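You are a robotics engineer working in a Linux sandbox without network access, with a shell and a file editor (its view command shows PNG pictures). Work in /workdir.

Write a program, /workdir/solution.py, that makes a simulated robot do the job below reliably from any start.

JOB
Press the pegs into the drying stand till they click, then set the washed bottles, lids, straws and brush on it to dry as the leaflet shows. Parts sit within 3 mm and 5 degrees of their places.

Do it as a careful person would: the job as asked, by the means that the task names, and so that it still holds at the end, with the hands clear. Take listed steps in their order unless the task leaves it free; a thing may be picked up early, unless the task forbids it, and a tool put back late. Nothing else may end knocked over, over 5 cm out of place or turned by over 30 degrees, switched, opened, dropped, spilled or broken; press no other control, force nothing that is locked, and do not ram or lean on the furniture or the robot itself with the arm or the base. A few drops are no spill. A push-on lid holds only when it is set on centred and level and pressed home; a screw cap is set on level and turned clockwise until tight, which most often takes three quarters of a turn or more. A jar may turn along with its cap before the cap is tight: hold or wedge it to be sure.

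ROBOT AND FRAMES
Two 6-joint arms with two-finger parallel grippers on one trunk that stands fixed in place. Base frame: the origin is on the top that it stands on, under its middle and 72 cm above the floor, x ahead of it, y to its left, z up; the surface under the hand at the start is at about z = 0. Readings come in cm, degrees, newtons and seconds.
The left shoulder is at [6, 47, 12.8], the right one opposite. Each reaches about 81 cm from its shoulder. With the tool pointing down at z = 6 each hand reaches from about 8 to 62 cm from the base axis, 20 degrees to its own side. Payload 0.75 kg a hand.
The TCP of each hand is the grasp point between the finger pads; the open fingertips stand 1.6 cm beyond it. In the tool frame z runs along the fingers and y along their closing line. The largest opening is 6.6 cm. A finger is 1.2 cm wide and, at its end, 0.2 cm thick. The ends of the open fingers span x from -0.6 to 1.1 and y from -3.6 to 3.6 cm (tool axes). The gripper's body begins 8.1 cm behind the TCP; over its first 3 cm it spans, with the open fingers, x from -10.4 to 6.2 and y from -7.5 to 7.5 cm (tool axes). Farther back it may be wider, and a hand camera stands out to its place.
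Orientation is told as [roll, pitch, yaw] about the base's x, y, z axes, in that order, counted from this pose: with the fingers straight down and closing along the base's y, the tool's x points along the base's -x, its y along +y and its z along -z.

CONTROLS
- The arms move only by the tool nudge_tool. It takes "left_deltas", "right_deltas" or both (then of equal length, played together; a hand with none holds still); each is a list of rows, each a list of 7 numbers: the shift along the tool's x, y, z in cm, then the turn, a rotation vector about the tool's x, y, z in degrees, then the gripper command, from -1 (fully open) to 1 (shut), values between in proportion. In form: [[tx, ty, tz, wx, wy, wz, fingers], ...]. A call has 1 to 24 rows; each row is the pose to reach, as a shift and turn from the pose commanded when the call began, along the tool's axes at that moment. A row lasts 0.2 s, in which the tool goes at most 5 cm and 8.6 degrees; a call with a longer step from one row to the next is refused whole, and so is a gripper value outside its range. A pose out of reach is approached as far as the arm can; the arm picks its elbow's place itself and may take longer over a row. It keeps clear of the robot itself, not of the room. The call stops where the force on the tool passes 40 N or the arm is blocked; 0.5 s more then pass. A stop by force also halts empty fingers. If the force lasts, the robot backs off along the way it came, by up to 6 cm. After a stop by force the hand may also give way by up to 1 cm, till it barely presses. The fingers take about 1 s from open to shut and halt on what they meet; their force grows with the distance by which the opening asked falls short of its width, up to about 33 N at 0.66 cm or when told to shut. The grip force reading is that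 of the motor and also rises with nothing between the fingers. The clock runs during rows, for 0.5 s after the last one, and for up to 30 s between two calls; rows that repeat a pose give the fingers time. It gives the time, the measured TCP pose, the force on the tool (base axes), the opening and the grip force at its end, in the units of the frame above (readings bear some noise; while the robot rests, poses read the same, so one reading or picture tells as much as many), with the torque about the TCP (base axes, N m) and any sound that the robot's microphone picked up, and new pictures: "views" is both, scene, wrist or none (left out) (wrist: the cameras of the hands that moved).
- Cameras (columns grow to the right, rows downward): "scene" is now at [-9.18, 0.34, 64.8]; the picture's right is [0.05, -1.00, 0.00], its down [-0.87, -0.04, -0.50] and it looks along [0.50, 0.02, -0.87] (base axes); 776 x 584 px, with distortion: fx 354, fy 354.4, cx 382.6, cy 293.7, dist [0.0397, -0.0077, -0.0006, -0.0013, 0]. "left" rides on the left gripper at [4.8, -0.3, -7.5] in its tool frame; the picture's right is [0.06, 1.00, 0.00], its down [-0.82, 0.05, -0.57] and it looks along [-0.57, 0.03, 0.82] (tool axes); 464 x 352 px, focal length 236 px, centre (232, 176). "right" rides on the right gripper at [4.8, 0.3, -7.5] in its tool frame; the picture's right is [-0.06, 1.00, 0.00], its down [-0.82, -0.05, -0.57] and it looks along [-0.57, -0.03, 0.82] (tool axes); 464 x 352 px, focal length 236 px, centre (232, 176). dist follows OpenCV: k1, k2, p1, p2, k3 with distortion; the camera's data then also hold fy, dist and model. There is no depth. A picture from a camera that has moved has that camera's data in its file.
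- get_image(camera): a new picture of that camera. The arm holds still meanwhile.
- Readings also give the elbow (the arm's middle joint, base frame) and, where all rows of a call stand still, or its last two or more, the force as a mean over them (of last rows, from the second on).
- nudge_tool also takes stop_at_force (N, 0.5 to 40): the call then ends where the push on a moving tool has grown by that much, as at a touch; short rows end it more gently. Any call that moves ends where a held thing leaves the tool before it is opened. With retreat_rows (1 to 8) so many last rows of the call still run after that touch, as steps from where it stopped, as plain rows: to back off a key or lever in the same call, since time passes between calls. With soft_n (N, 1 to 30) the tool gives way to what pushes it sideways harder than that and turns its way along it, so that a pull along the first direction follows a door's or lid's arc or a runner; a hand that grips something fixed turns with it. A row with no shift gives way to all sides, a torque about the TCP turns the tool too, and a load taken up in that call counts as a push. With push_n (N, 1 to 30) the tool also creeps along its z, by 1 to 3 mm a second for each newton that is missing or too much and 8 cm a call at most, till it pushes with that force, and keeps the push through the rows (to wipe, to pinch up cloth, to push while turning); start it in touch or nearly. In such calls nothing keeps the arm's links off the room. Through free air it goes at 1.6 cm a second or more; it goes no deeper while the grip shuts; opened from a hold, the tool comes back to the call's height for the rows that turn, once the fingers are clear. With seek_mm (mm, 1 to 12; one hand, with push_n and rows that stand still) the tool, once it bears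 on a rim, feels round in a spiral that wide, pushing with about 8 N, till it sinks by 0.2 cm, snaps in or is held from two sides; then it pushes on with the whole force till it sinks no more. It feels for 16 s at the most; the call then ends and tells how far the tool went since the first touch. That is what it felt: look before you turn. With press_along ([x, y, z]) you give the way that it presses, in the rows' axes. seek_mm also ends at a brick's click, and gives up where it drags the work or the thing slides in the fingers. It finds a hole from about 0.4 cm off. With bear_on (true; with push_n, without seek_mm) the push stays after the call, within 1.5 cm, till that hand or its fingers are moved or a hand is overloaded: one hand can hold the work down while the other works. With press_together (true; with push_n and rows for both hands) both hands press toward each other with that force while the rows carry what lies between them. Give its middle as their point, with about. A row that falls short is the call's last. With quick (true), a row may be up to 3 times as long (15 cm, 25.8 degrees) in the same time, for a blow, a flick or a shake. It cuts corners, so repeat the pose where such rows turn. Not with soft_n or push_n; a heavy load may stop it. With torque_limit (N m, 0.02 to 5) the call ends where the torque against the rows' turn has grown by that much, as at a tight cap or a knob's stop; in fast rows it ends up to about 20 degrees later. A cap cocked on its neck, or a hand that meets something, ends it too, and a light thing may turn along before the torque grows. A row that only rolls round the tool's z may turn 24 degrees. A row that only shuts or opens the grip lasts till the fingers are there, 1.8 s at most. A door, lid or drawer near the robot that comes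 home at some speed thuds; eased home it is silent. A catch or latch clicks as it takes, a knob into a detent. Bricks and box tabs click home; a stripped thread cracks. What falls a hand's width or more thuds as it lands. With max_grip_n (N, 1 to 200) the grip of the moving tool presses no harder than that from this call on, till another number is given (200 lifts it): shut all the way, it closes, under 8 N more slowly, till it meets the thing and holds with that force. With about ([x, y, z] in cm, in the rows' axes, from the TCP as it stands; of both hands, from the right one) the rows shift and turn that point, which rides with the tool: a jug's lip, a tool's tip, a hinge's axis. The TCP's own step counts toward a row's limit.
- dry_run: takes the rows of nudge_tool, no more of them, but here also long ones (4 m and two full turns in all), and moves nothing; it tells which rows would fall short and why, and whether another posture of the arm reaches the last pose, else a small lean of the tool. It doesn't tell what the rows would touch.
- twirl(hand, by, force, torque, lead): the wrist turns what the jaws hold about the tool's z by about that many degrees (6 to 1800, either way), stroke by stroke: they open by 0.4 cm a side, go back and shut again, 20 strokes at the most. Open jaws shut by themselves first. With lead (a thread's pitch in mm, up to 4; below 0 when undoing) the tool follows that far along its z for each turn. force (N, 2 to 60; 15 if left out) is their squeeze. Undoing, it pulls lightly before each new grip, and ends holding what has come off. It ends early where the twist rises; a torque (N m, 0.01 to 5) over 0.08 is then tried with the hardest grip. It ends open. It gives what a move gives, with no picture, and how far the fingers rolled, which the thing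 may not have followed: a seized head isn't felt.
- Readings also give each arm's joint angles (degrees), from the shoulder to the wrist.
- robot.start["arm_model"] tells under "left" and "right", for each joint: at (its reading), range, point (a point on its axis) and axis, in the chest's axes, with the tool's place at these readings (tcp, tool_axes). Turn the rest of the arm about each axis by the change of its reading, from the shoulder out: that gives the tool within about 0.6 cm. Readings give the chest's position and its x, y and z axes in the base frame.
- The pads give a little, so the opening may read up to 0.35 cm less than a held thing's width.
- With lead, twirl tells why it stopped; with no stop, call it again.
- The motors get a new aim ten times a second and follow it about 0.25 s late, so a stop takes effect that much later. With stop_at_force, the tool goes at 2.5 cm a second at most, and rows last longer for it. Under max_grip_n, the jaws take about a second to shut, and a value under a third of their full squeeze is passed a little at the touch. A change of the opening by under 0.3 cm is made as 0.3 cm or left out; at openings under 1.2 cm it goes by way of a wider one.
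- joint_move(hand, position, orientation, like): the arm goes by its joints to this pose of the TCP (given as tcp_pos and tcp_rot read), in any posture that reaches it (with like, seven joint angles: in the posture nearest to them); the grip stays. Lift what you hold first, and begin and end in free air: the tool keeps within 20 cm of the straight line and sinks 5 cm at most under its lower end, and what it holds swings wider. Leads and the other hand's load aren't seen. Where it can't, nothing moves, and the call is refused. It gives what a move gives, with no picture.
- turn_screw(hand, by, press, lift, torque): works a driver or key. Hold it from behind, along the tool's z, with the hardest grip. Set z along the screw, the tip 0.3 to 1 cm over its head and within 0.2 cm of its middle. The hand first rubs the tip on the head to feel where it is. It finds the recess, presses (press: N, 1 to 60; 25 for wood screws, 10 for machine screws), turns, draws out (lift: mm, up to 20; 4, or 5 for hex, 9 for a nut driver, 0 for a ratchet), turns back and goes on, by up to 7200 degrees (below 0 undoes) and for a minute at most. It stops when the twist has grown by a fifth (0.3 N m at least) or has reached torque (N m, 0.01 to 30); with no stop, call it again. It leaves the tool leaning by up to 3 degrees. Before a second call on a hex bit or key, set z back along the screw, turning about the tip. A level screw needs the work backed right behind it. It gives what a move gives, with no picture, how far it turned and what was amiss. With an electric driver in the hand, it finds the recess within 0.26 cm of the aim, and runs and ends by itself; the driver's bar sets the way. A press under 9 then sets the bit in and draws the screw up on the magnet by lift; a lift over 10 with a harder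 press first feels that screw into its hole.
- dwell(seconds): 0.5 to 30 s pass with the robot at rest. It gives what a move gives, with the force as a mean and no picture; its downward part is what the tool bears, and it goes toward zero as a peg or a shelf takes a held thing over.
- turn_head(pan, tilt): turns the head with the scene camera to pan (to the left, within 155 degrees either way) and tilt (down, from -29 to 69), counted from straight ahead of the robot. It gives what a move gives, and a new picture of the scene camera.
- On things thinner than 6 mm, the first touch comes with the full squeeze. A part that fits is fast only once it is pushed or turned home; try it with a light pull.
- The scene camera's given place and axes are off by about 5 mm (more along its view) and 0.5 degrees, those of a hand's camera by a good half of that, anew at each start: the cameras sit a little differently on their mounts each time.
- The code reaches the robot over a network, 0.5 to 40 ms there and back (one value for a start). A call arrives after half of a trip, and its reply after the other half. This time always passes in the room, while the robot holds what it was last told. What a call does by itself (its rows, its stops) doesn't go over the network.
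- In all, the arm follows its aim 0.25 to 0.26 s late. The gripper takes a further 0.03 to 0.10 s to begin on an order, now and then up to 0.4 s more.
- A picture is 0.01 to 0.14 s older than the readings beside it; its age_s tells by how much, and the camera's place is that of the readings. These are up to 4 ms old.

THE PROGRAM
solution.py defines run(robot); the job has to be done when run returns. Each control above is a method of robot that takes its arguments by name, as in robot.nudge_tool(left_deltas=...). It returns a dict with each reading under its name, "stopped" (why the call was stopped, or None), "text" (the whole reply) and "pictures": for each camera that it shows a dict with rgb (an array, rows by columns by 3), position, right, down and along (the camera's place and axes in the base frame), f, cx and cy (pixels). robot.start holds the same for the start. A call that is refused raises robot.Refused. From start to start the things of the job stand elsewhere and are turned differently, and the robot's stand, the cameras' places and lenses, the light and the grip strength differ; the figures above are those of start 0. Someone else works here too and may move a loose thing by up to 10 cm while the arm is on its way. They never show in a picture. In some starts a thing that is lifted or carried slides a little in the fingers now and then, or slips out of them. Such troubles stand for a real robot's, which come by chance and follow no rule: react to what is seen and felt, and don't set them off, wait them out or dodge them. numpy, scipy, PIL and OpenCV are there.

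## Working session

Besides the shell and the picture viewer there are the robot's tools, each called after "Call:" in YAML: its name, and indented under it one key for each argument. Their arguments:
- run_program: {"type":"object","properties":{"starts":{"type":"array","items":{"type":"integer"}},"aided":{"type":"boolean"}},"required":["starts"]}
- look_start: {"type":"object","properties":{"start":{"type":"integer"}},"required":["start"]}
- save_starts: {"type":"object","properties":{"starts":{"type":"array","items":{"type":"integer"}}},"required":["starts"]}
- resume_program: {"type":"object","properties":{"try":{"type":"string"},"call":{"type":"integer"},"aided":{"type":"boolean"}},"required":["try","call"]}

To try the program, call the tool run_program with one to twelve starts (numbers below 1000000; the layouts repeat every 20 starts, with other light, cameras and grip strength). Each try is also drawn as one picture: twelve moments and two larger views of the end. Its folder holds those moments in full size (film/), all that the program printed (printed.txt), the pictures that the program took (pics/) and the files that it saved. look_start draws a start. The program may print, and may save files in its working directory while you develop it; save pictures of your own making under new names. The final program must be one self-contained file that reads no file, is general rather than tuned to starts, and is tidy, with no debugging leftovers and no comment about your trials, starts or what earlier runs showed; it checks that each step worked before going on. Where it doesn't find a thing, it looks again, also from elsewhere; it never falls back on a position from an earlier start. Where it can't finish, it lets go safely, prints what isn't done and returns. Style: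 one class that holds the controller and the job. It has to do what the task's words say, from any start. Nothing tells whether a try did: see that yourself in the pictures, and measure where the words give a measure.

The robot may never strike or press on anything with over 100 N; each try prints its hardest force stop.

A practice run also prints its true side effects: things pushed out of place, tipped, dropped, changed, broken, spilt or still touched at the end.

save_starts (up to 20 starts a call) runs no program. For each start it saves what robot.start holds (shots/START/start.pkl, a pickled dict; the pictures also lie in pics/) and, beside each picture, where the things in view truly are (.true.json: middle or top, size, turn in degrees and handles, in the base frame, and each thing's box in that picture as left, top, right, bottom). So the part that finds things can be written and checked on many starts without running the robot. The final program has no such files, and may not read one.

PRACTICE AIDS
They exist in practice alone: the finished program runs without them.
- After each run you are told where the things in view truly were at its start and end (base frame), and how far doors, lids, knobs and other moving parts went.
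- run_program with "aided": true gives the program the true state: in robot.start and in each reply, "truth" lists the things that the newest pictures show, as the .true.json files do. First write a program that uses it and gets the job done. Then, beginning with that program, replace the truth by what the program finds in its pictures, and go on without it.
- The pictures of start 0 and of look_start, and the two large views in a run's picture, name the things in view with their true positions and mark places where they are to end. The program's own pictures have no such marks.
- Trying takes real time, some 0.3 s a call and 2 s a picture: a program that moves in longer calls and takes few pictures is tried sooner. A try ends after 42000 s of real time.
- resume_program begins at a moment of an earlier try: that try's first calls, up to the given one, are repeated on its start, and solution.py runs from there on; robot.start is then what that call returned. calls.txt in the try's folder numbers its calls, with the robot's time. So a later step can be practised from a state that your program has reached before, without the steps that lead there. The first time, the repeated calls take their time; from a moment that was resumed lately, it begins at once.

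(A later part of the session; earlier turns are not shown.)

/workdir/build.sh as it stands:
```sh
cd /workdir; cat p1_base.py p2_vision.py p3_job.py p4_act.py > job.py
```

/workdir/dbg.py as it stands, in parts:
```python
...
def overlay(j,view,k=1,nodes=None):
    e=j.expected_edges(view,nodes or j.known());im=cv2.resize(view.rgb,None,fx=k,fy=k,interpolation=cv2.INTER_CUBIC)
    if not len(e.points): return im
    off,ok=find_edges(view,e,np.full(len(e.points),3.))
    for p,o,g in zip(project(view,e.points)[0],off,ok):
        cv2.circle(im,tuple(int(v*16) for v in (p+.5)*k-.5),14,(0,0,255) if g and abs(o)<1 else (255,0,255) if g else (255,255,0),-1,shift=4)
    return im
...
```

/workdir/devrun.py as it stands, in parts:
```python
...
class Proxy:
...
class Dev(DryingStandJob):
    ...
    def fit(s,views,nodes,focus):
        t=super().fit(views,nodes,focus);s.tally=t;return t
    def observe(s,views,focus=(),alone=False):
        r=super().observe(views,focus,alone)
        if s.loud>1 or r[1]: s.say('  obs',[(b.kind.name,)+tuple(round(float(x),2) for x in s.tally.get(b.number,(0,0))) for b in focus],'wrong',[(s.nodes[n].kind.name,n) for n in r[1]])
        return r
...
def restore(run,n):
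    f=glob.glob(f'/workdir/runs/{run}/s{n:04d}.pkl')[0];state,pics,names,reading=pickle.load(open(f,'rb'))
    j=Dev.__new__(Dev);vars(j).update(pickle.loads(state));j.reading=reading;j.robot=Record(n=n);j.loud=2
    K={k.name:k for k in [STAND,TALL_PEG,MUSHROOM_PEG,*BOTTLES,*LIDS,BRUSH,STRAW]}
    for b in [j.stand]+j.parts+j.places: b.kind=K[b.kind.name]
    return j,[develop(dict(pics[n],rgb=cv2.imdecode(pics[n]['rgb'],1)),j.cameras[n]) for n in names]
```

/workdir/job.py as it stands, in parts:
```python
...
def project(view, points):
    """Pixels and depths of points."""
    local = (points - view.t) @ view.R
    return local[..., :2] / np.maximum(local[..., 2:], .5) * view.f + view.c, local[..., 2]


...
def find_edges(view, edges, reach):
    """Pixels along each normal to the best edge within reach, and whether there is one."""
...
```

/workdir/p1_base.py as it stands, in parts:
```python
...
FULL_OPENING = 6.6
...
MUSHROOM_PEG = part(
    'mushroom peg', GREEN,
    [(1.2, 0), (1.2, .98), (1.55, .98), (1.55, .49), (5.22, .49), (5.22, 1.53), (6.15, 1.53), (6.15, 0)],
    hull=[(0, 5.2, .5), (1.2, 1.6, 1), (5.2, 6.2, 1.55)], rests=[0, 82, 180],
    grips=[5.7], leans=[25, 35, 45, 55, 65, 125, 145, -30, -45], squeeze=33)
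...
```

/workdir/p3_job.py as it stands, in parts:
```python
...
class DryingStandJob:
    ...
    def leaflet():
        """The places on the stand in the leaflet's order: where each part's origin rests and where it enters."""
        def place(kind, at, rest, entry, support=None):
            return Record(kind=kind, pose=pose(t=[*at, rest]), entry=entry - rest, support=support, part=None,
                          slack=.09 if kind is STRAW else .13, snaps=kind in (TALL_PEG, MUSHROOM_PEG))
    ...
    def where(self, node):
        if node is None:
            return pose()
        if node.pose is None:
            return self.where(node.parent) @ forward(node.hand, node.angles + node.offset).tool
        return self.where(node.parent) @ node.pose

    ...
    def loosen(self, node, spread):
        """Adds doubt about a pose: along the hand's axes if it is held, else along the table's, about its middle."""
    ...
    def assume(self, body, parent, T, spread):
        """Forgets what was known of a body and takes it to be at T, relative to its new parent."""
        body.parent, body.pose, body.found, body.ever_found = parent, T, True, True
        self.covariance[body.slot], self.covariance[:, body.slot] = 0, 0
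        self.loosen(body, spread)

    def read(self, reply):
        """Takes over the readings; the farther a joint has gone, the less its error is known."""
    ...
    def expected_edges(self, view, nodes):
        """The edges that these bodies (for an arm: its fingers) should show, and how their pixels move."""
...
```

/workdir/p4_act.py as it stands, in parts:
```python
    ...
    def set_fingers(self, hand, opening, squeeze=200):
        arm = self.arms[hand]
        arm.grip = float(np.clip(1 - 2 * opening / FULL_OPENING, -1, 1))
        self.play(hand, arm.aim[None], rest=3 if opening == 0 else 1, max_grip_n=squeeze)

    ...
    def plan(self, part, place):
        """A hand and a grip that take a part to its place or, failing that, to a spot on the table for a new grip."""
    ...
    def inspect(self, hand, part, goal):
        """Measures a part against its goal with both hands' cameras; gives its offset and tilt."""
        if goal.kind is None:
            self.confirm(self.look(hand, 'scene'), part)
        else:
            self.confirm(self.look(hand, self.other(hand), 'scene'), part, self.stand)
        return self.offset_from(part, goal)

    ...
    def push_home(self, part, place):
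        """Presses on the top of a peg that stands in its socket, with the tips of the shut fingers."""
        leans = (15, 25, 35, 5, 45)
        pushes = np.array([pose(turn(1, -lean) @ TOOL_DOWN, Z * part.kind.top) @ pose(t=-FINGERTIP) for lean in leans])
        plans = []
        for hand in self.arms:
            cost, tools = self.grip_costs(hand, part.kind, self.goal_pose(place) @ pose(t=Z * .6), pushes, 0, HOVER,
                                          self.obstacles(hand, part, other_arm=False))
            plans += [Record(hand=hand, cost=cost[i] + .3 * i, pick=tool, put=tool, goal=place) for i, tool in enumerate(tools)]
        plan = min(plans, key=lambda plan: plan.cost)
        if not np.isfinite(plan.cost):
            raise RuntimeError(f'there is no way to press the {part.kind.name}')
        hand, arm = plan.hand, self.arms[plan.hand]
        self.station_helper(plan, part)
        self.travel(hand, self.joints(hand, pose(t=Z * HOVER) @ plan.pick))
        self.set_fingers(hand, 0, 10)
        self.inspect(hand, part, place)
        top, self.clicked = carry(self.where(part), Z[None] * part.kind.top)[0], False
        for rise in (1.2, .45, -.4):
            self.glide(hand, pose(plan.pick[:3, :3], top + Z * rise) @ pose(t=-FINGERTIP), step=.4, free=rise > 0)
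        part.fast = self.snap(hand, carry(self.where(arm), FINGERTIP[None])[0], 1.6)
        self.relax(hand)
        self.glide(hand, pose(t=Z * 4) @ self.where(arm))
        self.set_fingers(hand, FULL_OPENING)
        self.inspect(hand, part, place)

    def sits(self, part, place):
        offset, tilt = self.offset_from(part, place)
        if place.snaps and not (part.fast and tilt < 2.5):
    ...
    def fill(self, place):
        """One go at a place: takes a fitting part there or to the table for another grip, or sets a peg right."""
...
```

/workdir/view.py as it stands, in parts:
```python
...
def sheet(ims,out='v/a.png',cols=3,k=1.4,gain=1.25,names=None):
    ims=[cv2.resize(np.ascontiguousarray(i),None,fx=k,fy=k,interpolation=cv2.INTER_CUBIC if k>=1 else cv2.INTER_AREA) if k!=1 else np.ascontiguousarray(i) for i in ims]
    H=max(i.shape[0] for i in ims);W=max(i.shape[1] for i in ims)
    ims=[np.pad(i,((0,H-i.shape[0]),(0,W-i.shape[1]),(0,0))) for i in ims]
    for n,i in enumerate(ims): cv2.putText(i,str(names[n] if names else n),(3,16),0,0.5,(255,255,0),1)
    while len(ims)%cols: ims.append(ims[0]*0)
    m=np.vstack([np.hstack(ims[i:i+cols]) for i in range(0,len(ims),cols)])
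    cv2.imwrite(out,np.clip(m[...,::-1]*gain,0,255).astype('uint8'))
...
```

```bash
cd /workdir; cat devrun.py; cat solution.py; cat show.py zoom.py dbg.py; ls runs | tail -20
```

```text
import sys,traceback,os
from dbg import *
class Proxy:
    def __init__(s,robot): s.r=robot;s.start=robot.start;s.Refused=robot.Refused;s.n=0;s.truth=robot.start.get('truth');s.last=robot.start
    def __getattr__(s,name):
        f=getattr(s.r,name)
        def call(**k):
            r=f(**k);s.n+=1;s.last=r
            if r.get('truth'): s.truth=r['truth']
            odd=[l for l in r['text'].split('\n') if not l.startswith(('left_','right_','chest','head','clock','left joints','right joints','stops so far','picture','taken')) and l.strip()]
            if odd: print(f'   [{s.n}] TEXT',odd)
            return r
        return call
class Dev(DryingStandJob):
    loud=1;upto=99
    def say(s,*a): print(f'[{s.robot.n} {s.reading["clock"]:.0f}s]',*a)
    def keep(s,views,tag):
        ims=[overlay(s,v) for v in views]
        H=max(i.shape[0] for i in ims)
        cv2.imwrite(f'o{s.robot.n:04d}_{tag}.jpg',np.hstack([np.pad(i,((0,H-i.shape[0]),(0,0),(0,0))) for i in ims])[...,::-1],[1,90])
    def look(s,*names):
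        v=super().look(*names)
        if s.loud>1 or True:
            state=pickle.dumps({k:x for k,x in vars(s).items() if k not in('robot','reading')})
            pics={n:dict(p,rgb=cv2.imencode('.png',p['rgb'],[16,1])[1]) for n,p in s.reading['pictures'].items() if n in names}
            pickle.dump((state,pics,names,{k:x for k,x in s.reading.items() if k!='pictures'}),open(f's{s.robot.n:04d}.pkl','wb'))
        return v
    def fit(s,views,nodes,focus):
        t=super().fit(views,nodes,focus);s.tally=t;return t
    def observe(s,views,focus=(),alone=False):
        r=super().observe(views,focus,alone)
        if s.loud>1 or r[1]: s.say('  obs',[(b.kind.name,)+tuple(round(float(x),2) for x in s.tally.get(b.number,(0,0))) for b in focus],'wrong',[(s.nodes[n].kind.name,n) for n in r[1]])
        return r
    def glide(s,hand,tool,step=1.2,free=True):
        try: super().glide(hand,tool,step,free)
        finally:
            a=s.arms[hand]
            if s.loud>1:
                if a.load and getattr(s,'goal',None): o,t=s.offset_from(a.load,s.goal);s.say('  glide',(s.where(a)-tool)[:3,3],'off',o,'%.1f'%t,s.force(hand))
                else: s.say('  glide',(s.where(a)-tool)[:3,3],s.force(hand))
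    def follow(s,hand,path,step,free=True):
        a=s.arms[hand];q0=a.angles.copy()
        super().follow(hand,path,step,free)
        if free: pickle.dump((hand,q0,path[-1],a.aim,a.angles,a.way,a.load and a.load.kind.name,a.bias),open('follow.pkl','ab'))
    def plan(s,part,place):
        t=time.time();p=super().plan(part,place);g=invert(s.where(part))@p.pick
        s.say('PLAN',part.kind.name,p.hand,'cost %.1f h %.1f lean %.0f'%(p.cost,p.height,angle_between(g[:3,2],-Z)*np.sign(-g[2,0])),'at',s.middle(part),'q',s.joints(p.hand,p.pick).round(),s.joints(p.hand,p.put).round(),'' if p.goal.kind else p.goal.pose[:3,3],'%.1fs'%(time.time()-t));return p
    def inspect(s,hand,part,goal):
        s.goal=goal;o,t=super().inspect(hand,part,goal)
        s.say('  held' if s.arms[hand].load else 'FREE '+part.kind.name,o,'%.1f'%t,*(['p %.1f s %.1f'%(np.degrees(np.arctan2(part.pose[0,2],-part.pose[2,2])),np.degrees(part.pose[1,2])),part.pose[:3,3],'w',s.arms[hand].opening] if s.arms[hand].load else ['stand',s.where(s.stand)[:2,3]]),s.true(part));return o,t
    def put(s,hand,goal):
        s.goal=goal
        try: super().put(hand,goal)
        finally: s.goal=None
    def true(s,part):
        T=[t for t in getattr(s.robot,'truth',None) or [] if same(part,t['name'])]
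        if not T: return ''
        t=min(T,key=lambda t:length(middle(s,part)-t['centre']));st=[x for x in s.robot.truth if 'stand base' in x['name']]
        rel=(np.array(t['centre'])-st[0]['centre']+2.4*Z)@turn(2,st[0]['yaw']) if st else ''
        return f"TRUE {rel} tilt {t['tilt']}"
    def press(s,hand,point,force):
        l=carry(invert(s.where(s.arms[hand])),point[None]);super().press(hand,point,force);s.say('  press',force,carry(s.where(s.arms[hand]),l)[0]-point,s.force(hand))
    def calibrate(s):
        super().calibrate()
        for h,a in s.arms.items(): s.say(h,a.offset,np.degrees(np.sqrt(np.diag(s.covariance)[a.slot])))
        s.say('missing',[b.kind.name for b in s.parts if not b.found])
def go(robot,loud=1,cls=Dev,f=None):
    real=sys.stdout;sys.stdout=open("log.txt","w",1);j=cls(Proxy(robot));j.loud=loud;t=time.time()
    try: (f or cls.run)(j)
    except Exception: traceback.print_exc(limit=-4,file=sys.stdout)
    j.say("END real %.0fs"%(time.time()-t));sys.stdout=real;print("".join(open("log.txt").readlines()[-2:]));return j
def restore(run,n):
    f=glob.glob(f'/workdir/runs/{run}/s{n:04d}.pkl')[0];state,pics,names,reading=pickle.load(open(f,'rb'))
    j=Dev.__new__(Dev);vars(j).update(pickle.loads(state));j.reading=reading;j.robot=Record(n=n);j.loud=2
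    K={k.name:k for k in [STAND,TALL_PEG,MUSHROOM_PEG,*BOTTLES,*LIDS,BRUSH,STRAW]}
    for b in [j.stand]+j.parts+j.places: b.kind=K[b.kind.name]
    return j,[develop(dict(pics[n],rgb=cv2.imdecode(pics[n]['rgb'],1)),j.cameras[n]) for n in names]
import sys; sys.path.insert(0,'/workdir')
import devrun
from devrun import *
class D(Dev):
    def snap(s,hand,point,travel):
        if s.arms[hand].load and s.goal in s.places[1::3]:
            s.press(hand,point,10);return s.clicked
        return super().snap(hand,point,travel)
    def put(s,hand,goal):
        s.places=[p for p in s.places];super().put(hand,goal)
def f(j):
    j.calibrate()
    for i,p in enumerate(j.places[:6]):
        j.soft=i%3==1
        for _ in range(4):
            if p.part is None: j.fill(p)
def snap(s,hand,point,travel):
    if s.arms[hand].load and s.soft:
        s.press(hand,point,10);return s.clicked
    return DryingStandJob.snap(s,hand,point,travel)
Dev.snap=snap
def run(robot): devrun.go(robot,2,f=f)
from devrun import *
import sys
run=sys.argv[1];rows=[]
for n in map(int,sys.argv[2:]):
    j,v=restore(run,n)
    if os.environ.get('FIT','1')=='1':
        j.loud=0;f=[a.load for a in j.arms.values() if a.load]
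        try: j.confirm(v,*f) if f else j.observe(v)
        except RuntimeError as e: print(e)
    ims=[overlay(j,x) if x.size[0]<500 else overlay(j,x)[100:452,156:620] for x in v]
    rows+=ims+[ims[0]*0]*(3-len(ims))
V.sheet(rows,cols=3,k=1,gain=1.15)
from devrun import *
import sys
run=sys.argv[1];rows=[];K=int(os.environ.get('K',5));W=int(os.environ.get('W',36))
for n in map(int,sys.argv[2:]):
    j,v=restore(run,n);j.loud=0
    f=[a.load for a in j.arms.values() if a.load]
    try: j.confirm(v,*f,j.stand)
    except RuntimeError as e: print(e)
    p=j.where(f[0])[:3,3]+Z*float(os.environ.get('H',.8)) if f else np.array(eval(os.environ['P']),float)
    for x in v[:2]:
        j.aim_view(x);c=project(x,p[None])[0][0].astype(int).clip(W,x.size-W)
        o=overlay(j,x,K)[(c[1]-W)*K:(c[1]+W)*K,(c[0]-W)*K:(c[0]+W)*K]
        rows.append(o)
V.sheet(rows,cols=4,k=1,gain=1.15)
import json,time,pickle,glob
from job import *
import view as V
np.set_printoptions(precision=2,suppress=True,linewidth=170)
def overlay(j,view,k=1,nodes=None):
    e=j.expected_edges(view,nodes or j.known());im=cv2.resize(view.rgb,None,fx=k,fy=k,interpolation=cv2.INTER_CUBIC)
    if not len(e.points): return im
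    off,ok=find_edges(view,e,np.full(len(e.points),3.))
    for p,o,g in zip(project(view,e.points)[0],off,ok):
        cv2.circle(im,tuple(int(v*16) for v in (p+.5)*k-.5),14,(0,0,255) if g and abs(o)<1 else (255,0,255) if g else (255,255,0),-1,shift=4)
    return im
def middle(j,b):
    return carry(j.where(b),(Z*(b.kind.hull[:,1].max()/2 if b.kind is not STAND else 2.4))[None])[0]
KEY={'stand':'stand','tall peg':'tall','mushroom peg':'mush','brush':'brush','straw':'straw'}
def same(b,name):
    n=b.kind.name
    return KEY[n] in name if n in KEY else (n.split()[0] in name and ('lid' in name)==('lid' in n))
def compare(j,things):
    out=[]
    for t in things:
        c=[b for b in j.known() if same(b,t['name'])]
        d=min((middle(j,b)-t['centre'] for b in c),key=length) if c else np.full(3,99.)
        out.append((t['name'],d))
    return out
006_start21
006_start26
007_start0
008_start0
009_start0
010_start0
011_start0
012_start0
013_start0
013_start5
014_start0
015_start0
015_start14
015_start5
015_start9
016_start0
016_start14
017_start0
017_start14
017_start5
```

View /workdir/start0/pics/000_scene.png

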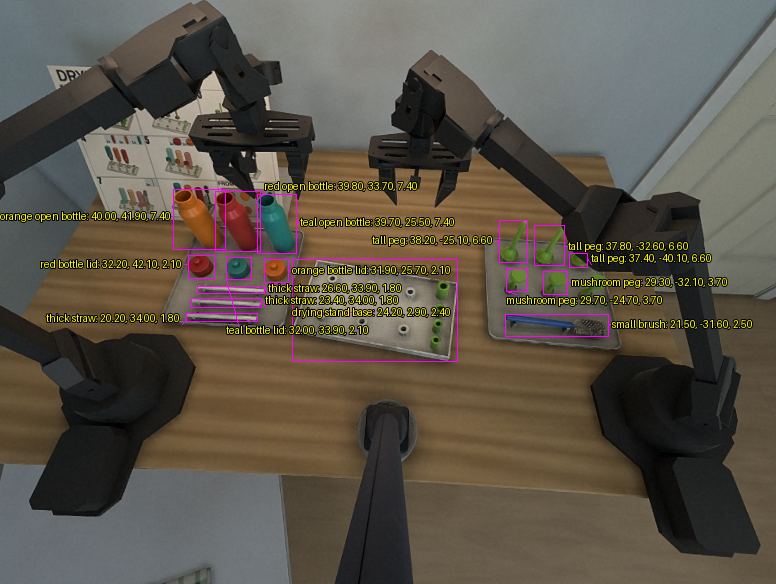

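```bash
cd /workdir; grep -E "PLAN|FREE|END" runs/017_start0/log.txt | cut -c1-190 | tail -24; ls runs/017_start0 | grep -v pkl; tail -5 runs/017_start0/calls.txt | cut -c1-200
```

```text
[30 88s] PLAN tall peg right cost 1.8 h 5.0 lean 35 at [ 38.71 -25.31   6.34] q [ 49.  19. 106. -34.  70. 118.] [ 71.  43.  63. -15.  44.  28.]  1.0s
[63 148s] FREE tall peg [-0.09  0.06 -0.06] 0.5 stand [24.59  2.74] TRUE [-10.81   4.34   7.  ] tilt 0
[64 149s] PLAN tall peg right cost 1.8 h 5.0 lean 35 at [ 38.26 -32.86   6.35] q [ 41.  12. 117. -36.  65. 119.] [ 75.  34.  78. -34.  55.  74.]  0.9s
[93 198s] FREE tall peg [-0.02  0.04  0.68] 0.2 stand [24.65  2.71] TRUE [-2.32  4.32  7.7 ] tilt 0
[99 216s] FREE tall peg [-0.03  0.06  0.67] 0.2 stand [24.65  2.74] TRUE [-2.32  4.32  7.7 ] tilt 0
[110 233s] FREE tall peg [-0.03 -0.04  0.62] 0.3 stand [24.66  2.75] TRUE [-2.32  4.32  7.  ] tilt 0
[111 235s] PLAN tall peg left cost 1.8 h 5.0 lean 35 at [29.25  4.5   7.58] q [ 75.  27.  90. -40.  65. 100.] [ 75.  25.  94. -42.  60.  98.]  0.8s
[128 269s] FREE tall peg [-0.01  0.04 -0.04] 0.2 stand [24.65  2.74] TRUE [-2.42  4.3   7.  ] tilt 0
[129 270s] PLAN tall peg right cost 1.9 h 5.0 lean 35 at [ 37.88 -40.4    6.41] q [ 31.   9. 122. -35.  66. 123.] [ 75.  25.  95. -38.  58.  93.]  1.1s
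[159 331s] FREE tall peg [-0.01  0.05 -0.03] 0.8 stand [24.57  2.74] TRUE [5.99 4.39 7.  ] tilt 0
[160 333s] PLAN mushroom peg right cost 1.6 h 5.7 lean 25 at [ 30.18 -24.9    3.54] q [ 56.   5. 121. -26.  63. 114.] [75. 44. 56.  3. 56. -3.]  0.2s
[198 401s] FREE mushroom peg [-0.08  0.04 -0.07] 0.2 stand [24.51  2.66] TRUE [-10.81  -4.25   4.1 ] tilt 0
[199 403s] PLAN mushroom peg right cost 1.4 h 5.7 lean 25 at [ 29.77 -32.42   3.52] q [ 47.   0. 127. -23.  67. 126.] [ 79.  29.  83. -16.  50.  42.]  0.2s
[227 450s] FREE mushroom peg [-0.05  0.03  0.51] 0.1 stand [24.53  2.53] TRUE [-2.43 -4.28  4.7 ] tilt 0
[233 461s] FREE mushroom peg [-0.02  0.03  0.5 ] 0.1 stand [24.54  2.53] TRUE [-2.43 -4.28  4.7 ] tilt 0
[244 478s] FREE mushroom peg [-0.02  0.05 -0.12] 0.3 stand [24.51  2.52] TRUE [-2.43 -4.28  4.1 ] tilt 0
[245 480s] PLAN mushroom peg right cost 1.6 h 5.7 lean 25 at [ 29.35 -39.95   3.56] q [ 33.  -5. 133. -21.  67. 129.] [ 81.  18. 101. -25.  53.  73.]  0.3s
[280 545s] FREE mushroom peg [-0.    0.02 -0.1 ] 0.8 stand [24.49  2.46] TRUE [-2.43 -4.28  4.1 ] tilt 0
[280 545s] END real 580s
calls.txt
film
film.png
log.txt
pics
printed.txt
solution.py
276 539.1 s nudge_tool
277 541.0 s nudge_tool
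278 542.1 s nudge_tool
279 544.5 s nudge_tool
280 545.2 s nudge_tool
```

View /workdir/runs/017_start0/film.png

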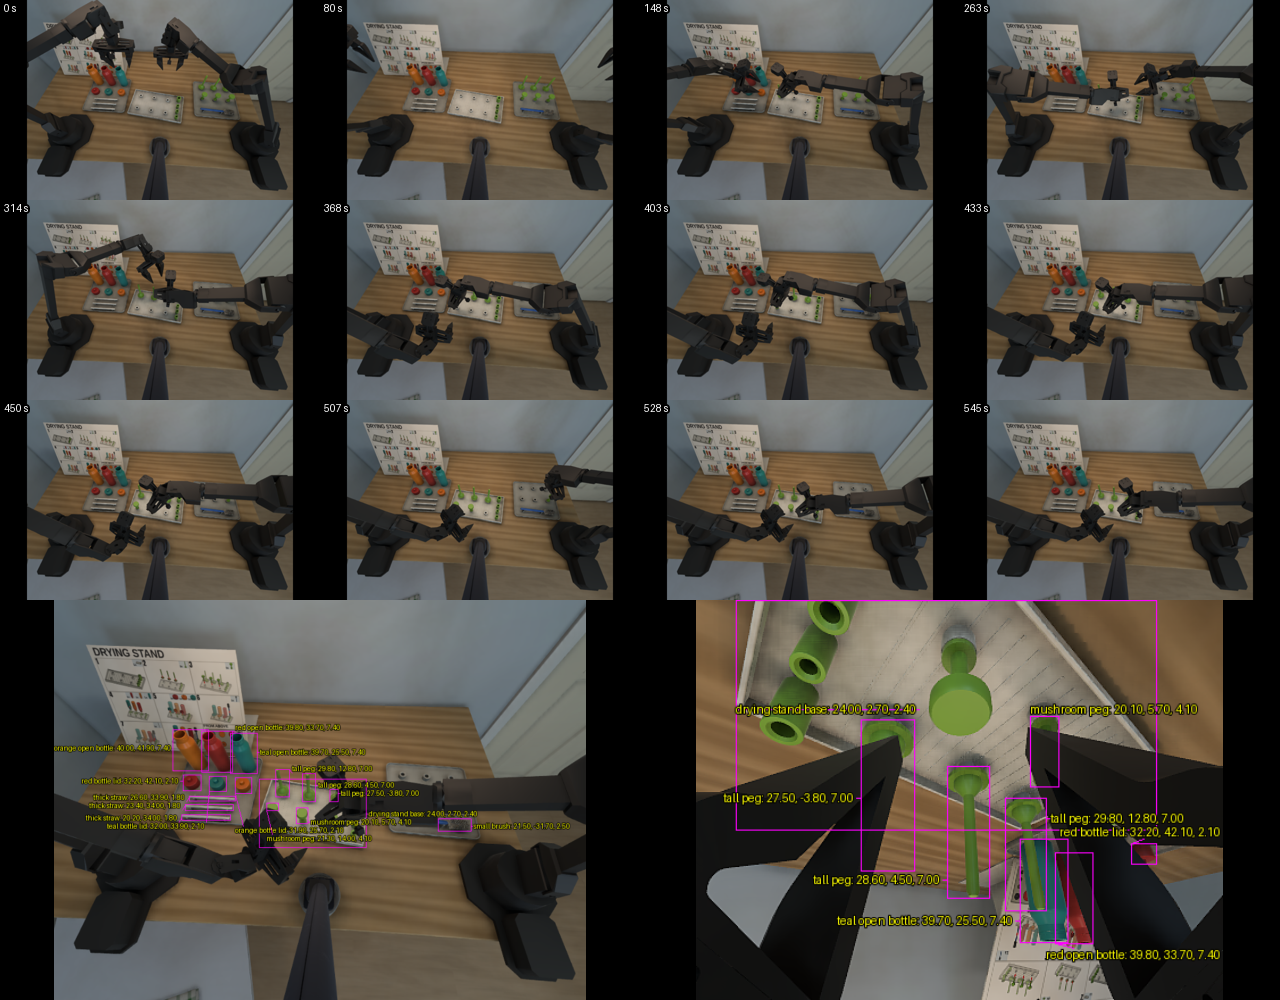

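```bash
cd /workdir; python3 - <<'E'
s=open('p4_act.py').read()
s=s.replace("""        self.set_fingers(hand, FULL_OPENING)
        self.inspect(hand, part, place)

    def sits""","""        self.set_fingers(hand, FULL_OPENING)
        self.assume(part, self.stand, place.pose if part.fast else part.pose, [.15, .15, .3, 2, 2, 2])
        self.inspect(hand, part, place)

    def sits""")
open('p4_act.py','w').write(s)
s=open('devrun.py').read()
s=s.replace("def go(robot,loud=1,cls=Dev,f=None):\n    real=sys.stdout;sys.stdout=open(\"log.txt\",\"w\",1);j=cls(Proxy(robot));j.loud=loud;t=time.time()",
"""def go(robot,loud=1,cls=Dev,f=None,resume=None):
    real=sys.stdout;sys.stdout=open("log.txt","w",1);t=time.time()
    if resume:
        j,v=restore(*resume,cls=cls);j.robot=Proxy(robot);j.robot.n=resume[1];j.read(robot.start);j.resumed_views=v
        for a,b in zip(j.places,j.leaflet()): vars(a).update({k:x for k,x in vars(b).items() if k not in('part','support')})
    else: j=cls(Proxy(robot))
    j.loud=loud""")
s=s.replace("def restore(run,n):","def restore(run,n,cls=Dev):").replace("j=Dev.__new__(Dev)","j=cls.__new__(cls)")
open('devrun.py','w').write(s)
E
sh build.sh
cat > solution.py <<'E'
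import sys; sys.path.insert(0,'/workdir')
import devrun
from devrun import *
def f(j):
    j.places[5].part=[p for p in j.parts if p.kind is MUSHROOM_PEG and not any(p is q.part for q in j.places)][0]
    for p in j.places[6:9]:
        for _ in range(3):
            if p.part is None: j.fill(p)
def run(robot): devrun.go(robot,2,f=f,resume=('017_start0',280))
E
python3 - <<'E'
from devrun import *
j,v=restore('017_start0',280)
j.loud=0
j.observe(v)
print([(p.kind.name,p.found) for p in j.parts], j.bare.sum())
for pl in j.places[6:]:
    part=[p for p in j.parts if p.kind is pl.kind][0]
    try: j.plan(part,pl)
    except RuntimeError as e: print(e)
E
```

```text
[('tall peg', True), ('tall peg', True), ('tall peg', True), ('mushroom peg', True), ('mushroom peg', True), ('mushroom peg', True), ('red bottle', True), ('orange bottle', True), ('teal bottle', True), ('red lid', True), ('orange lid', True), ('teal lid', True), ('brush', True), ('straw', True), ('straw', True), ('straw', True)] 3381
[280 545s] PLAN red bottle left cost 8.6 h 5.5 lean -125 at [40.42 33.67  7.38] q [ 42.  -3. 141. -91.  41. 125.] [106.   5. 135. -26.  70. -29.] [ 3.96 23.51  2.56] 6.2s
[280 545s] PLAN orange bottle left cost 8.6 h 9.5 lean -125 at [40.55 41.93  7.29] q [ -11.   -1.  150.  109.   39. -145.] [106.   5. 134. -41.  60. -48.] [ 1.03 20.    2.56] 6.8s
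[280 545s] PLAN teal bottle left cost 6.8 h 9.5 lean -125 at [40.27 25.41  7.37] q [ 57.  21. 117. -67.  65. 131.] [ 47.  52.  53.  29.  54. 122.] [45.    3.97  2.56] 6.0s
[280 545s] PLAN red lid left cost 3.0 h 1.4 lean 30 at [32.76 42.06  1.93] q [ -11.   -3.  143.   43.   46. -117.] [ 85.  25.  89. -33.  54.  74.]  0.4s
[280 545s] PLAN orange lid left cost 2.5 h 1.4 lean 30 at [32.44 25.56  1.94] q [ 56.  16. 116. -33.  65. 131.] [ 84.  15. 105. -36.  56.  90.]  0.5s
[280 545s] PLAN teal lid left cost 2.9 h 1.4 lean 30 at [32.59 33.79  1.93] q [ 47.   6. 132. -40.  55. 126.] [ 81.  11. 112. -34.  67. 114.]  0.5s
[280 545s] PLAN brush right cost 5.3 h 8.5 lean 65 at [ 22.08 -29.09   2.62] q [ 19. -16. 157.  50.  38.  73.] [ 83.  24. 107. -64.  79. 127.]  0.4s
[280 545s] PLAN straw left cost 4.2 h 10.0 lean 65 at [23.87 33.98  1.71] q [ 55.   7. 129. -17.  67. -27.] [ 86.  28.  95. -92.  39. 113.]  0.2s
[280 545s] PLAN straw left cost 4.0 h 8.5 lean 65 at [23.87 33.98  1.71] q [ 54.   5. 131. -18.  66. -28.] [ 90.  29.  98. -93.  43. 118.]  0.3s
[280 545s] PLAN straw left cost 4.6 h 8.5 lean -45 at [23.87 33.98  1.71] q [ 59.  17. 123. -24.  82. 159.] [68. 27. 88. 50. 46. 99.]  0.3s
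```

```bash
cd /workdir; cat solution.py; grep -n "place.pose if part.fast" job.py
```

```text
import sys; sys.path.insert(0,'/workdir')
import devrun
from devrun import *
def f(j):
    j.places[5].part=[p for p in j.parts if p.kind is MUSHROOM_PEG and not any(p is q.part for q in j.places)][0]
    for p in j.places[6:9]:
        for _ in range(3):
            if p.part is None: j.fill(p)
def run(robot): devrun.go(robot,2,f=f,resume=('017_start0',280))
1463:        self.assume(part, self.stand, place.pose if part.fast else part.pose, [.15, .15, .3, 2, 2, 2])
```

Call:
resume_program:
  try: "017_start0"
  call: 280
  aided: true

```text
start 0: the program ran to its end; ended at 716 s after 85 calls; force stops 0; side effects: none; picture: runs/018_start0/film.png
truly, at the start (base frame, cm): drying stand base middle [24.2, 2.9, 2.4], turned -98.0 degrees; teal open bottle middle [39.7, 25.5, 7.4], turned -1.0 degrees; teal bottle lid middle [32.0, 33.9, 2.1], turned -1.0 degrees; thick straw middle [20.2, 34.0, 1.8], turned -1.0 degrees; orange open bottle middle [40.0, 41.9, 7.4], turned -1.0 degrees; orange bottle lid middle [31.9, 25.7, 2.1], turned -1.0 degrees; thick straw middle [23.4, 34.0, 1.8], turned -1.0 degrees; red open bottle middle [39.8, 33.7, 7.4], turned -1.0 degrees; red bottle lid middle [32.2, 42.1, 2.1], turned -1.0 degrees; thick straw middle [26.6, 33.9, 1.8], turned -1.0 degrees; small brush middle [21.5, -31.6, 2.5], turned 86.0 degrees; tall peg middle [38.2, -25.1, 6.6], turned -3.0 degrees; mushroom peg middle [29.7, -24.7, 3.7], turned -3.0 degrees; tall peg middle [37.8, -32.6, 6.6], turned -3.0 degrees; mushroom peg middle [29.3, -32.1, 3.7], turned -3.0 degrees; tall peg middle [37.4, -40.1, 6.6], turned -3.0 degrees
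truly, at the end (base frame, cm): drying stand base middle [24.0, 2.7, 2.4], turned -98.0 degrees; teal open bottle middle [39.7, 25.5, 7.4], turned -1.0 degrees; teal bottle lid middle [32.0, 33.9, 2.1], turned -1.0 degrees; thick straw middle [20.2, 34.0, 1.8], turned -1.0 degrees; orange open bottle middle [40.0, 41.9, 7.4], turned -1.0 degrees; orange bottle lid middle [31.9, 25.7, 2.1], turned -1.0 degrees; thick straw middle [23.4, 34.0, 1.8], turned -1.0 degrees; red open bottle middle [27.5, -3.9, 9.6], turned 8.0 degrees; red bottle lid middle [32.2, 42.1, 2.1], turned -1.0 degrees; thick straw middle [26.6, 33.9, 1.8], turned -1.0 degrees; small brush middle [21.5, -31.7, 2.5], turned 31.0 degrees; tall peg middle [29.8, 12.8, 7.0], turned 113.0 degrees; mushroom peg middle [21.3, 14.0, 4.1], turned 116.0 degrees; tall peg middle [28.6, 4.5, 7.0], turned 73.0 degrees; mushroom peg middle [20.1, 5.7, 4.1], turned 124.0 degrees; tall peg middle [27.4, -3.8, 7.0], turned 70.0 degrees
RuntimeError: the orange bottle is not seen where it should be
[365 716s] END real 172s
```

```bash
cd /workdir; cut -c1-200 runs/018_start0/log.txt
```

```text
[281 546s]   obs [] wrong []
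[281 546s] PLAN red bottle left cost 8.6 h 5.5 lean -125 at [40.42 33.67  7.38] q [ 42.  -4. 142. -92.  41. 125.] [105.   3. 138. -27.  69. -30.] [ 4.96 24.51  2.56] 6.4s
[287 568s]   obs [('red bottle', 128.0, 0.91)] wrong []
[288 571s]   glide [ 0.07 -0.1   0.03] [-3.8  2.7  1.6]
[289 572s]   obs [('red bottle', 131.0, 0.95)] wrong []
[290 574s]   glide [ 0.06 -0.1   0.01] [-4.9  3.2  2.2]
[292 578s]   glide [-0.05  0.08 -0.09] off [-39.04  15.81  16.24] 179.6 [ 0.3  0.3 -5.4]
[293 579s]   obs [('red bottle', 120.0, 0.88)] wrong []
[296 589s]   obs [('red bottle', 127.0, 0.89)] wrong []
[296 589s]   held [-2.54  0.05 -0.08] 0.9 p 124.5 s 1.9 [-4.21 -0.22 -2.96] w 4.98 TRUE [-23.36 -17.02   5.1 ] tilt 88
[297 590s]   glide [-0.07 -0.15  0.07] off [-2.59 -0.08 -0.13] 0.3 [2.2 5.5 0.2]
[298 592s]   glide [-0.07 -0.05  0.  ] off [-1.21 -0.01 -0.08] 0.1 [ 0.1 -0.8  2.7]
[299 593s]   obs [('red bottle', 129.0, 0.87)] wrong []
[299 593s]   held [-1.21  0.02 -0.09] 0.2 p 124.5 s 1.9 [-4.2  -0.22 -2.97] w 4.98 TRUE [-23.27 -16.9    3.8 ] tilt 88
[300 595s]   glide [-0.03 -0.05 -0.02] off [-2.49 -0.02 -0.06] 0.2 [-0.2 -1.3 -6.5]
[301 597s]   glide [ 0.05 -0.04  0.02] off [-1.24 -0.05  0.02] 0.3 [-1.7 -0.7  2.2]
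[302 597s]   obs [('red bottle', 129.0, 0.88)] wrong []
[302 597s]   held [-1.26 -0.03  0.05] 0.5 p 124.6 s 1.9 [-4.16 -0.22 -2.99] w 4.98 TRUE [-23.39 -16.82   3.8 ] tilt 88
[303 599s]   glide [-0.03 -0.1  -0.02] off [-2.48 -0.07 -0.08] 0.0 [ 0.1 -0.7 -5.5]
[304 601s]   glide [-0.08  0.02 -0.1 ] off [-1.11  0.07 -0.05] 0.2 [ 0.7 -0.9  3. ]
[305 602s]   obs [('red bottle', 130.0, 0.85)] wrong []
[305 602s]   held [-1.1   0.08 -0.06] 0.1 p 124.7 s 1.8 [-4.15 -0.22 -3.  ] w 4.98 TRUE [-23.37 -16.92   3.7 ] tilt 89
[306 604s]   glide [-0.03  0.05  0.  ] off [-2.51  0.06  0.  ] 0.1 [ 0.1  0.3 -5.5]
[307 606s]   glide [ 0.05  0.01 -0.03] off [-1.15 -0.03  0.05] 0.3 [-0.2 -0.9  3.6]
[308 607s]   glide [ 0.02 -0.02  0.03] off [-0.48 -0.02  0.  ] 0.1 [ 1.  -1.4  3.2]
[309 609s]   glide [-0.05 -0.04  0.05] off [-1.65 -0.02 -0.06] 0.1 [ 1.3 -0.3 -5.8]
[310 610s]   glide [0.03 0.02 0.  ] off [-1.1  -0.01  0.04] 0.1 [-0.1 -1.3  2.3]
[311 612s]   glide [ 0.03  0.07 -0.02] off [-0.44  0.06  0.06] 0.2 [ 0.  -0.1  2.6]
[312 613s]   glide [-0.11 -0.01 -0.02] off [-1.58  0.06 -0.1 ] 0.1 [ 0.2 -0.4 -5.5]
[313 615s]   glide [ 0.04 -0.    0.01] off [-1.12 -0.02  0.04] 0.1 [-0.6  0.2  2.2]
[314 616s]   glide [0.02 0.03 0.03] off [-0.47 -0.01  0.03] 0.3 [-1.3  0.   3.3]
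[315 618s]   glide [-0.1  -0.08  0.  ] off [-1.6  -0.01 -0.12] 0.1 [ 0.8 -0.5 -5.4]
[316 619s]   glide [0.11 0.01 0.07] off [-1.17 -0.06  0.1 ] 0.1 [-0.2 -0.5  2.5]
[317 620s]   glide [-0.02  0.01 -0.03] off [-0.43  0.02 -0.01] 0.1 [ 0.1 -1.3  2.8]
[318 622s]   glide [ 0.   -0.07  0.15] off [ 0.1  -0.06 -0.03] 0.0 [-0.8 -0.3 11.3]
[321 627s]   glide [ 0.01 -0.07 -0.05] [ 1.5 -0.2 -4.5]
[322 628s]   obs [('red bottle', 127.0, 0.99)] wrong []
[322 628s] FREE red bottle [ 0.11 -0.3  -0.1 ] 0.8 stand [24.48  2.51] TRUE [-23.   -16.66   2.6 ] tilt 90
[323 629s]   obs [] wrong []
[323 629s] PLAN red bottle left cost 3.0 h 9.5 lean 55 at [11.06 27.66  2.62] q [ 36.  -5. 148.  35.  60.  40.] [ 84.  32.  79. -61.  67. 100.]  0.4s
[330 646s]   obs [('red bottle', 143.0, 1.0)] wrong []
[331 648s]   glide [ 0.18 -0.05  0.02] [1.2 1.5 3.9]
[332 649s]   obs [('red bottle', 138.0, 0.98)] wrong []
[333 651s]   glide [ 0.08 -0.02 -0.05] [ 0.8 -0.8  3.8]
[335 655s]   glide [0.02 0.   0.02] [-0.3 -1.4 -5.9]
[336 656s]   obs [('red bottle', 118.0, 0.92)] wrong []
[339 664s]   obs [('red bottle', 170.0, 0.89), ('stand', 191.0, 0.92)] wrong []
[339 664s]   held [ 0.08  0.16 12.79] 0.2 p -55.1 s -0.5 [8.09 0.09 5.78] w 4.96 TRUE [ 6.02  4.58 22.3 ] tilt 180
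[340 666s]   glide [-0.05  0.   -0.15] off [-0.03 -0.08 11.49] 0.2 [  0.7 -11.8   1.7]
[341 667s]   obs [('red bottle', 163.0, 0.87), ('stand', 189.0, 0.92)] wrong []
[341 667s]   held [-0.03 -0.08 11.51] 0.2 p -55.1 s -0.5 [8.11 0.08 5.76] w 4.96 TRUE [ 5.96  4.27 21.  ] tilt 180
[342 669s]   glide [-0.06 -0.01 -0.25] off [ 0.04 -0.12 10.64] 0.4 [ 0.  -0.9  3.3]
[343 671s]   glide [0.07 0.03 0.04] off [-0.04  0.02 12.08] 0.2 [ 0.4 -2.2 -4.3]
[344 672s]   glide [-0.    0.05 -0.08] off [-0.07 -0.07 11.46] 0.4 [ 0.9 -1.4  2.1]
[345 674s]   glide [-0.01 -0.    0.03] off [ 0.01 -0.06 10.92] 0.3 [-0.4 -0.9  2.6]
[346 676s]   glide [-0.03 -0.01 -0.05] off [-0.01 -0.02  9.59] 0.1 [ 0.8 -1.6  3. ]
[347 677s]   obs [('red bottle', 166.0, 0.83), ('stand', 186.0, 0.91)] wrong []
[347 677s]   held [0.01 0.01 9.53] 0.1 p -55.2 s -0.5 [8.13 0.08 5.76] w 4.96 TRUE [ 5.95  4.37 19.1 ] tilt 180
[348 679s]   glide [-0.05  0.03 -0.05] off [-0.03 -0.06  7.39] 0.1 [-0.5 -2.   2.2]
[349 681s]   glide [-0.01  0.06 -0.04] off [-0.06 -0.02  4.4 ] 0.1 [-1.2 -0.9  2.6]
[350 684s]   glide [ 0.02  0.05 -0.07] off [-0.06 -0.01  1.36] 0.2 [ 0.1 -0.1  1.6]
[351 685s]   glide [0.05 0.04 0.02] off [-0.06  0.03  0.62] 0.1 [-0.2 -1.2  1.7]
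[352 687s]   glide [ 0.02 -0.09  0.26] off [0.08 0.13 0.01] 0.6 [-1.4 -1.5  5.9]
[355 692s]   glide [ 0.01 -0.    0.12] [-0.5 -0.8 -4.2]
[356 692s]   obs [('red bottle', 190.0, 0.92), ('stand', 111.0, 0.91)] wrong []
[356 692s] FREE red bottle [0.05 0.09 0.03] 0.3 stand [24.5  2.5] TRUE [6.05 4.38 9.6 ] tilt 180
[357 694s]   obs [] wrong []
[357 694s] PLAN orange bottle left cost 8.8 h 9.5 lean -125 at [40.56 41.96  7.27] q [ 36.   6. 140. -84.  53. 138.] [107.   2. 139. -26.  70. -28.] [ 0.96 23.51  2.56] 5.7s
[363 713s]   obs [('orange bottle', 138.0, 0.79)] wrong []
[364 715s]   glide [ 0.14 -0.19  0.09] [-4.6  2.8  2.3]
[365 716s]   obs [('orange bottle', 0.0, 0.0)] wrong [('orange bottle', 15)]
[365 716s]   obs [('orange bottle', 0.0, 0.0)] wrong [('orange bottle', 15)]
Traceback (most recent call last):
  File "/workdir/job.py", line 1495, in fill
    self.pick(part, plan)
    ~~~~~~~~~^^^^^^^^^^^^
  File "/workdir/job.py", line 1325, in pick
    self.grip(part, plan)
    ~~~~~~~~~^^^^^^^^^^^^
  File "/workdir/job.py", line 1305, in grip
    self.confirm(self.look(hand, 'scene'), part)
    ~~~~~~~~~~~~^^^^^^^^^^^^^^^^^^^^^^^^^^^^^^^^
  File "/workdir/job.py", line 846, in confirm
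    raise RuntimeError(f'the {bodies[0].kind.name} is not seen where it should be')
RuntimeError: the orange bottle is not seen where it should be
[365 716s] END real 172s
```

View /workdir/runs/018_start0/film.png

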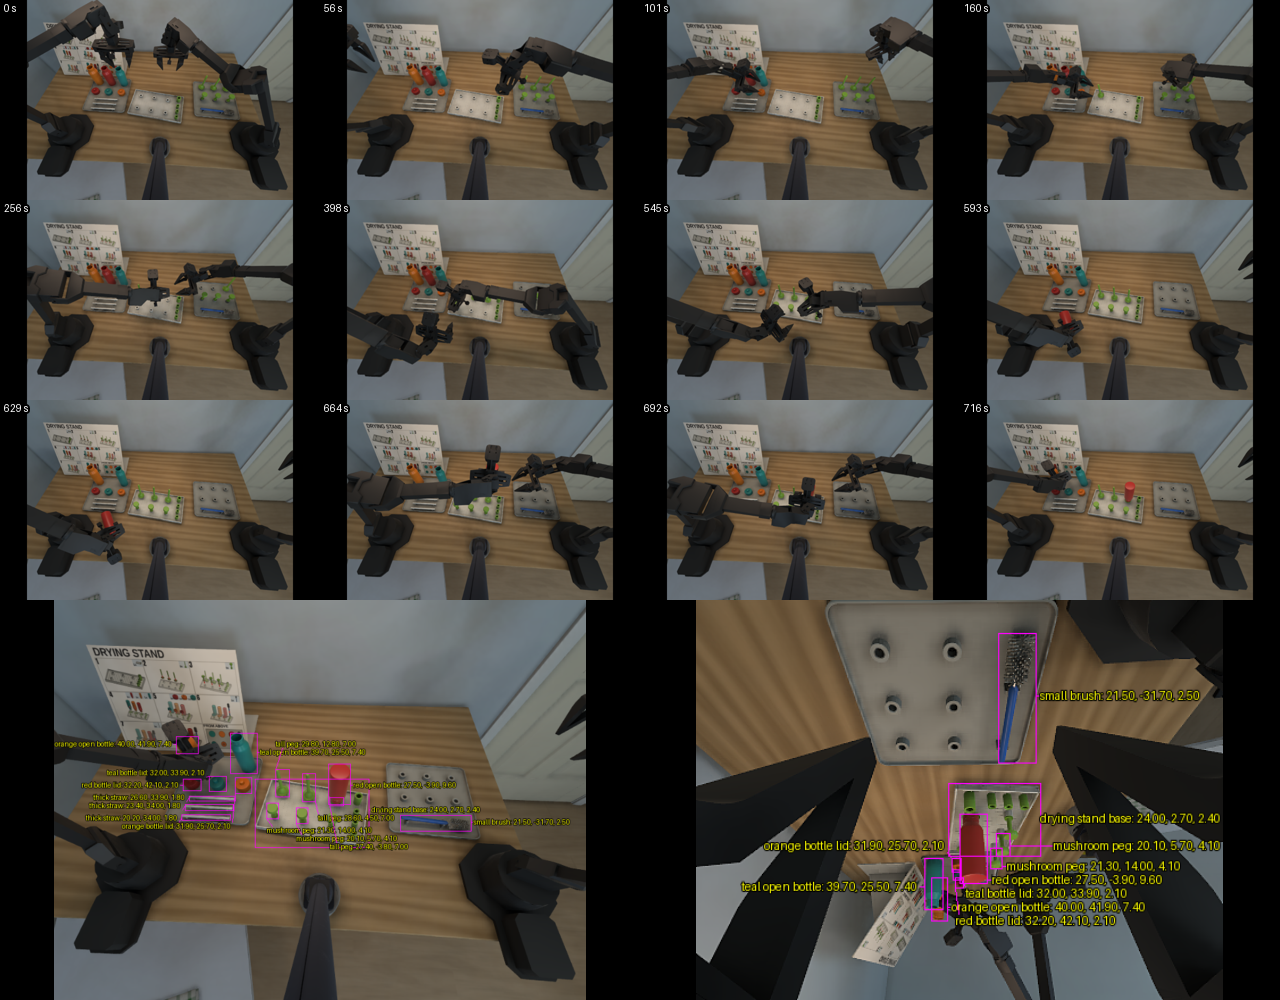

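```bash
cd /workdir; FIT=0 python3 show.py 018_start0 363 365 293
```

```text
(no output)
```

View /workdir/v/a.png

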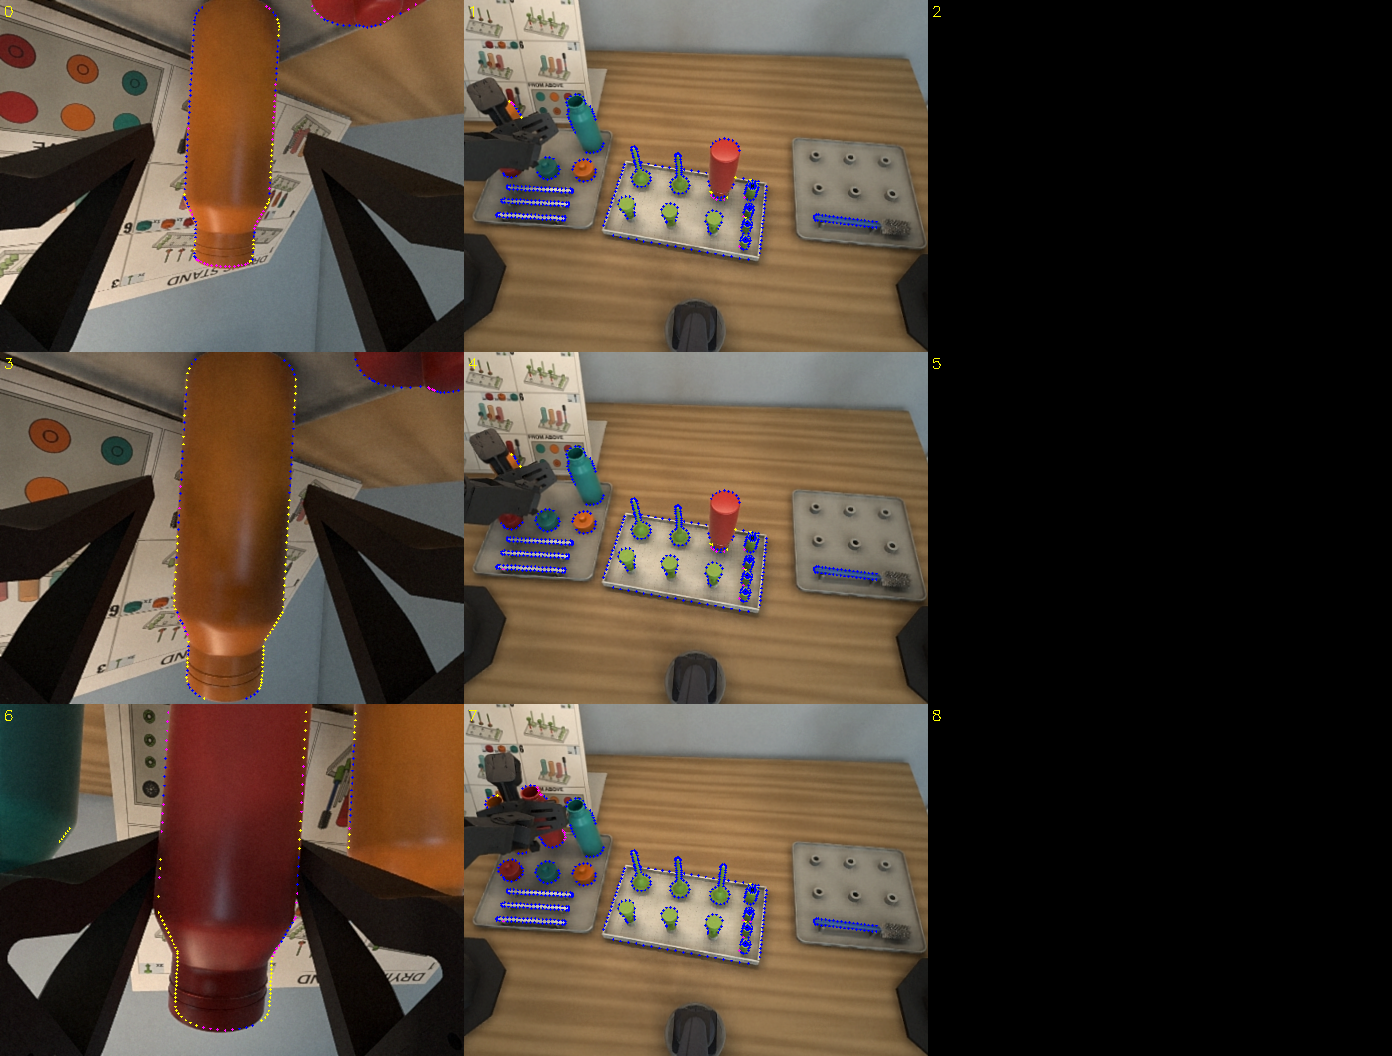

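```bash
cd /workdir; python3 - <<'E'
from devrun import *
j,v=restore('018_start0',365)
part=j.nodes[15]
j.loosen(part,[.2, .2, .03, .3, .3, 1])
t=j.fit(v,[part],[part]);print(t)
e=j.expected_edges(v[0],[part]);off,ok=find_edges(v[0],e,np.full(len(e.points),8.))
uv=project(v[0],e.points)[0]
print(np.c_[uv,off,ok][::4])
print(v[0].rgb[200,170:185],v[0].like[ORANGE][200,170:185])
V.sheet([overlay(j,v[0],2)],cols=1,k=1)
print(j.tally, j.where(part))
E
```

```text
{15: (np.int64(131), np.float64(0.5038167938931297))}
[[245.99 345.81  -0.32   1.  ]
 [258.6  335.5   -9.5    0.  ]
 [186.53 328.14  -8.5    0.  ]
 [195.06 340.45  -0.17   1.  ]
 [173.57 253.39  -8.5    0.  ]
 [293.99  22.56  -0.04   1.  ]
 [191.25  12.12  -0.06   1.  ]
 [261.18 322.24  -8.5    0.  ]
 [262.14 305.85  -8.93   0.  ]
 [186.32 321.98  -0.27   1.  ]
 [187.27 305.59  -8.5    0.  ]
 [188.21 289.21  -8.5    0.  ]
 [271.26 276.4   -8.68   0.  ]
 [279.84 262.63  -9.45   0.  ]
 [181.85 271.2    0.86   1.  ]
 [174.91 256.52  -8.5    0.  ]
 [283.39 233.01  -8.68   0.  ]
 [285.03 204.63  -8.54   0.  ]
 [286.68 176.25  -5.19   1.  ]
 [288.33 147.86  -8.5    0.  ]
 [289.98 119.47   1.31   1.  ]
 [291.63  91.07   0.55   1.  ]
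 [293.28  62.67  -0.14   1.  ]
 [294.93  34.26  -5.27   1.  ]
 [174.81 226.7   -8.5    0.  ]
 [176.45 198.34  -8.5    0.  ]
 [178.09 169.96  -0.2    1.  ]
 [179.72 141.59   0.84   1.  ]
 [181.36 113.2    0.84   1.  ]
 [183.    84.82  -9.5    0.  ]
 [184.64  56.42  -0.5    1.  ]
 [186.28  28.03  -8.5    0.  ]]
[[147 131 112]
 [132 118 100]
 [113 101  82]
 [112 100  83]
 [110  94  77]
 [110  89  69]
 [114  84  63]
 [112  73  50]
 [106  63  38]
 [104  58  33]
 [109  61  34]
 [108  59  30]
 [106  57  27]
 [104  55  23]
 [105  56  24]] [0.   0.   0.   0.   0.   0.   0.   0.   0.26 0.65 0.82 1.   1.   1.   1.  ]
{15: (np.int64(131), np.float64(0.5038167938931297))} [[-1.    0.    0.   40.5 ]
 [ 0.    1.   -0.   41.88]
 [-0.   -0.   -1.   14.28]
 [ 0.    0.    0.    1.  ]]
```

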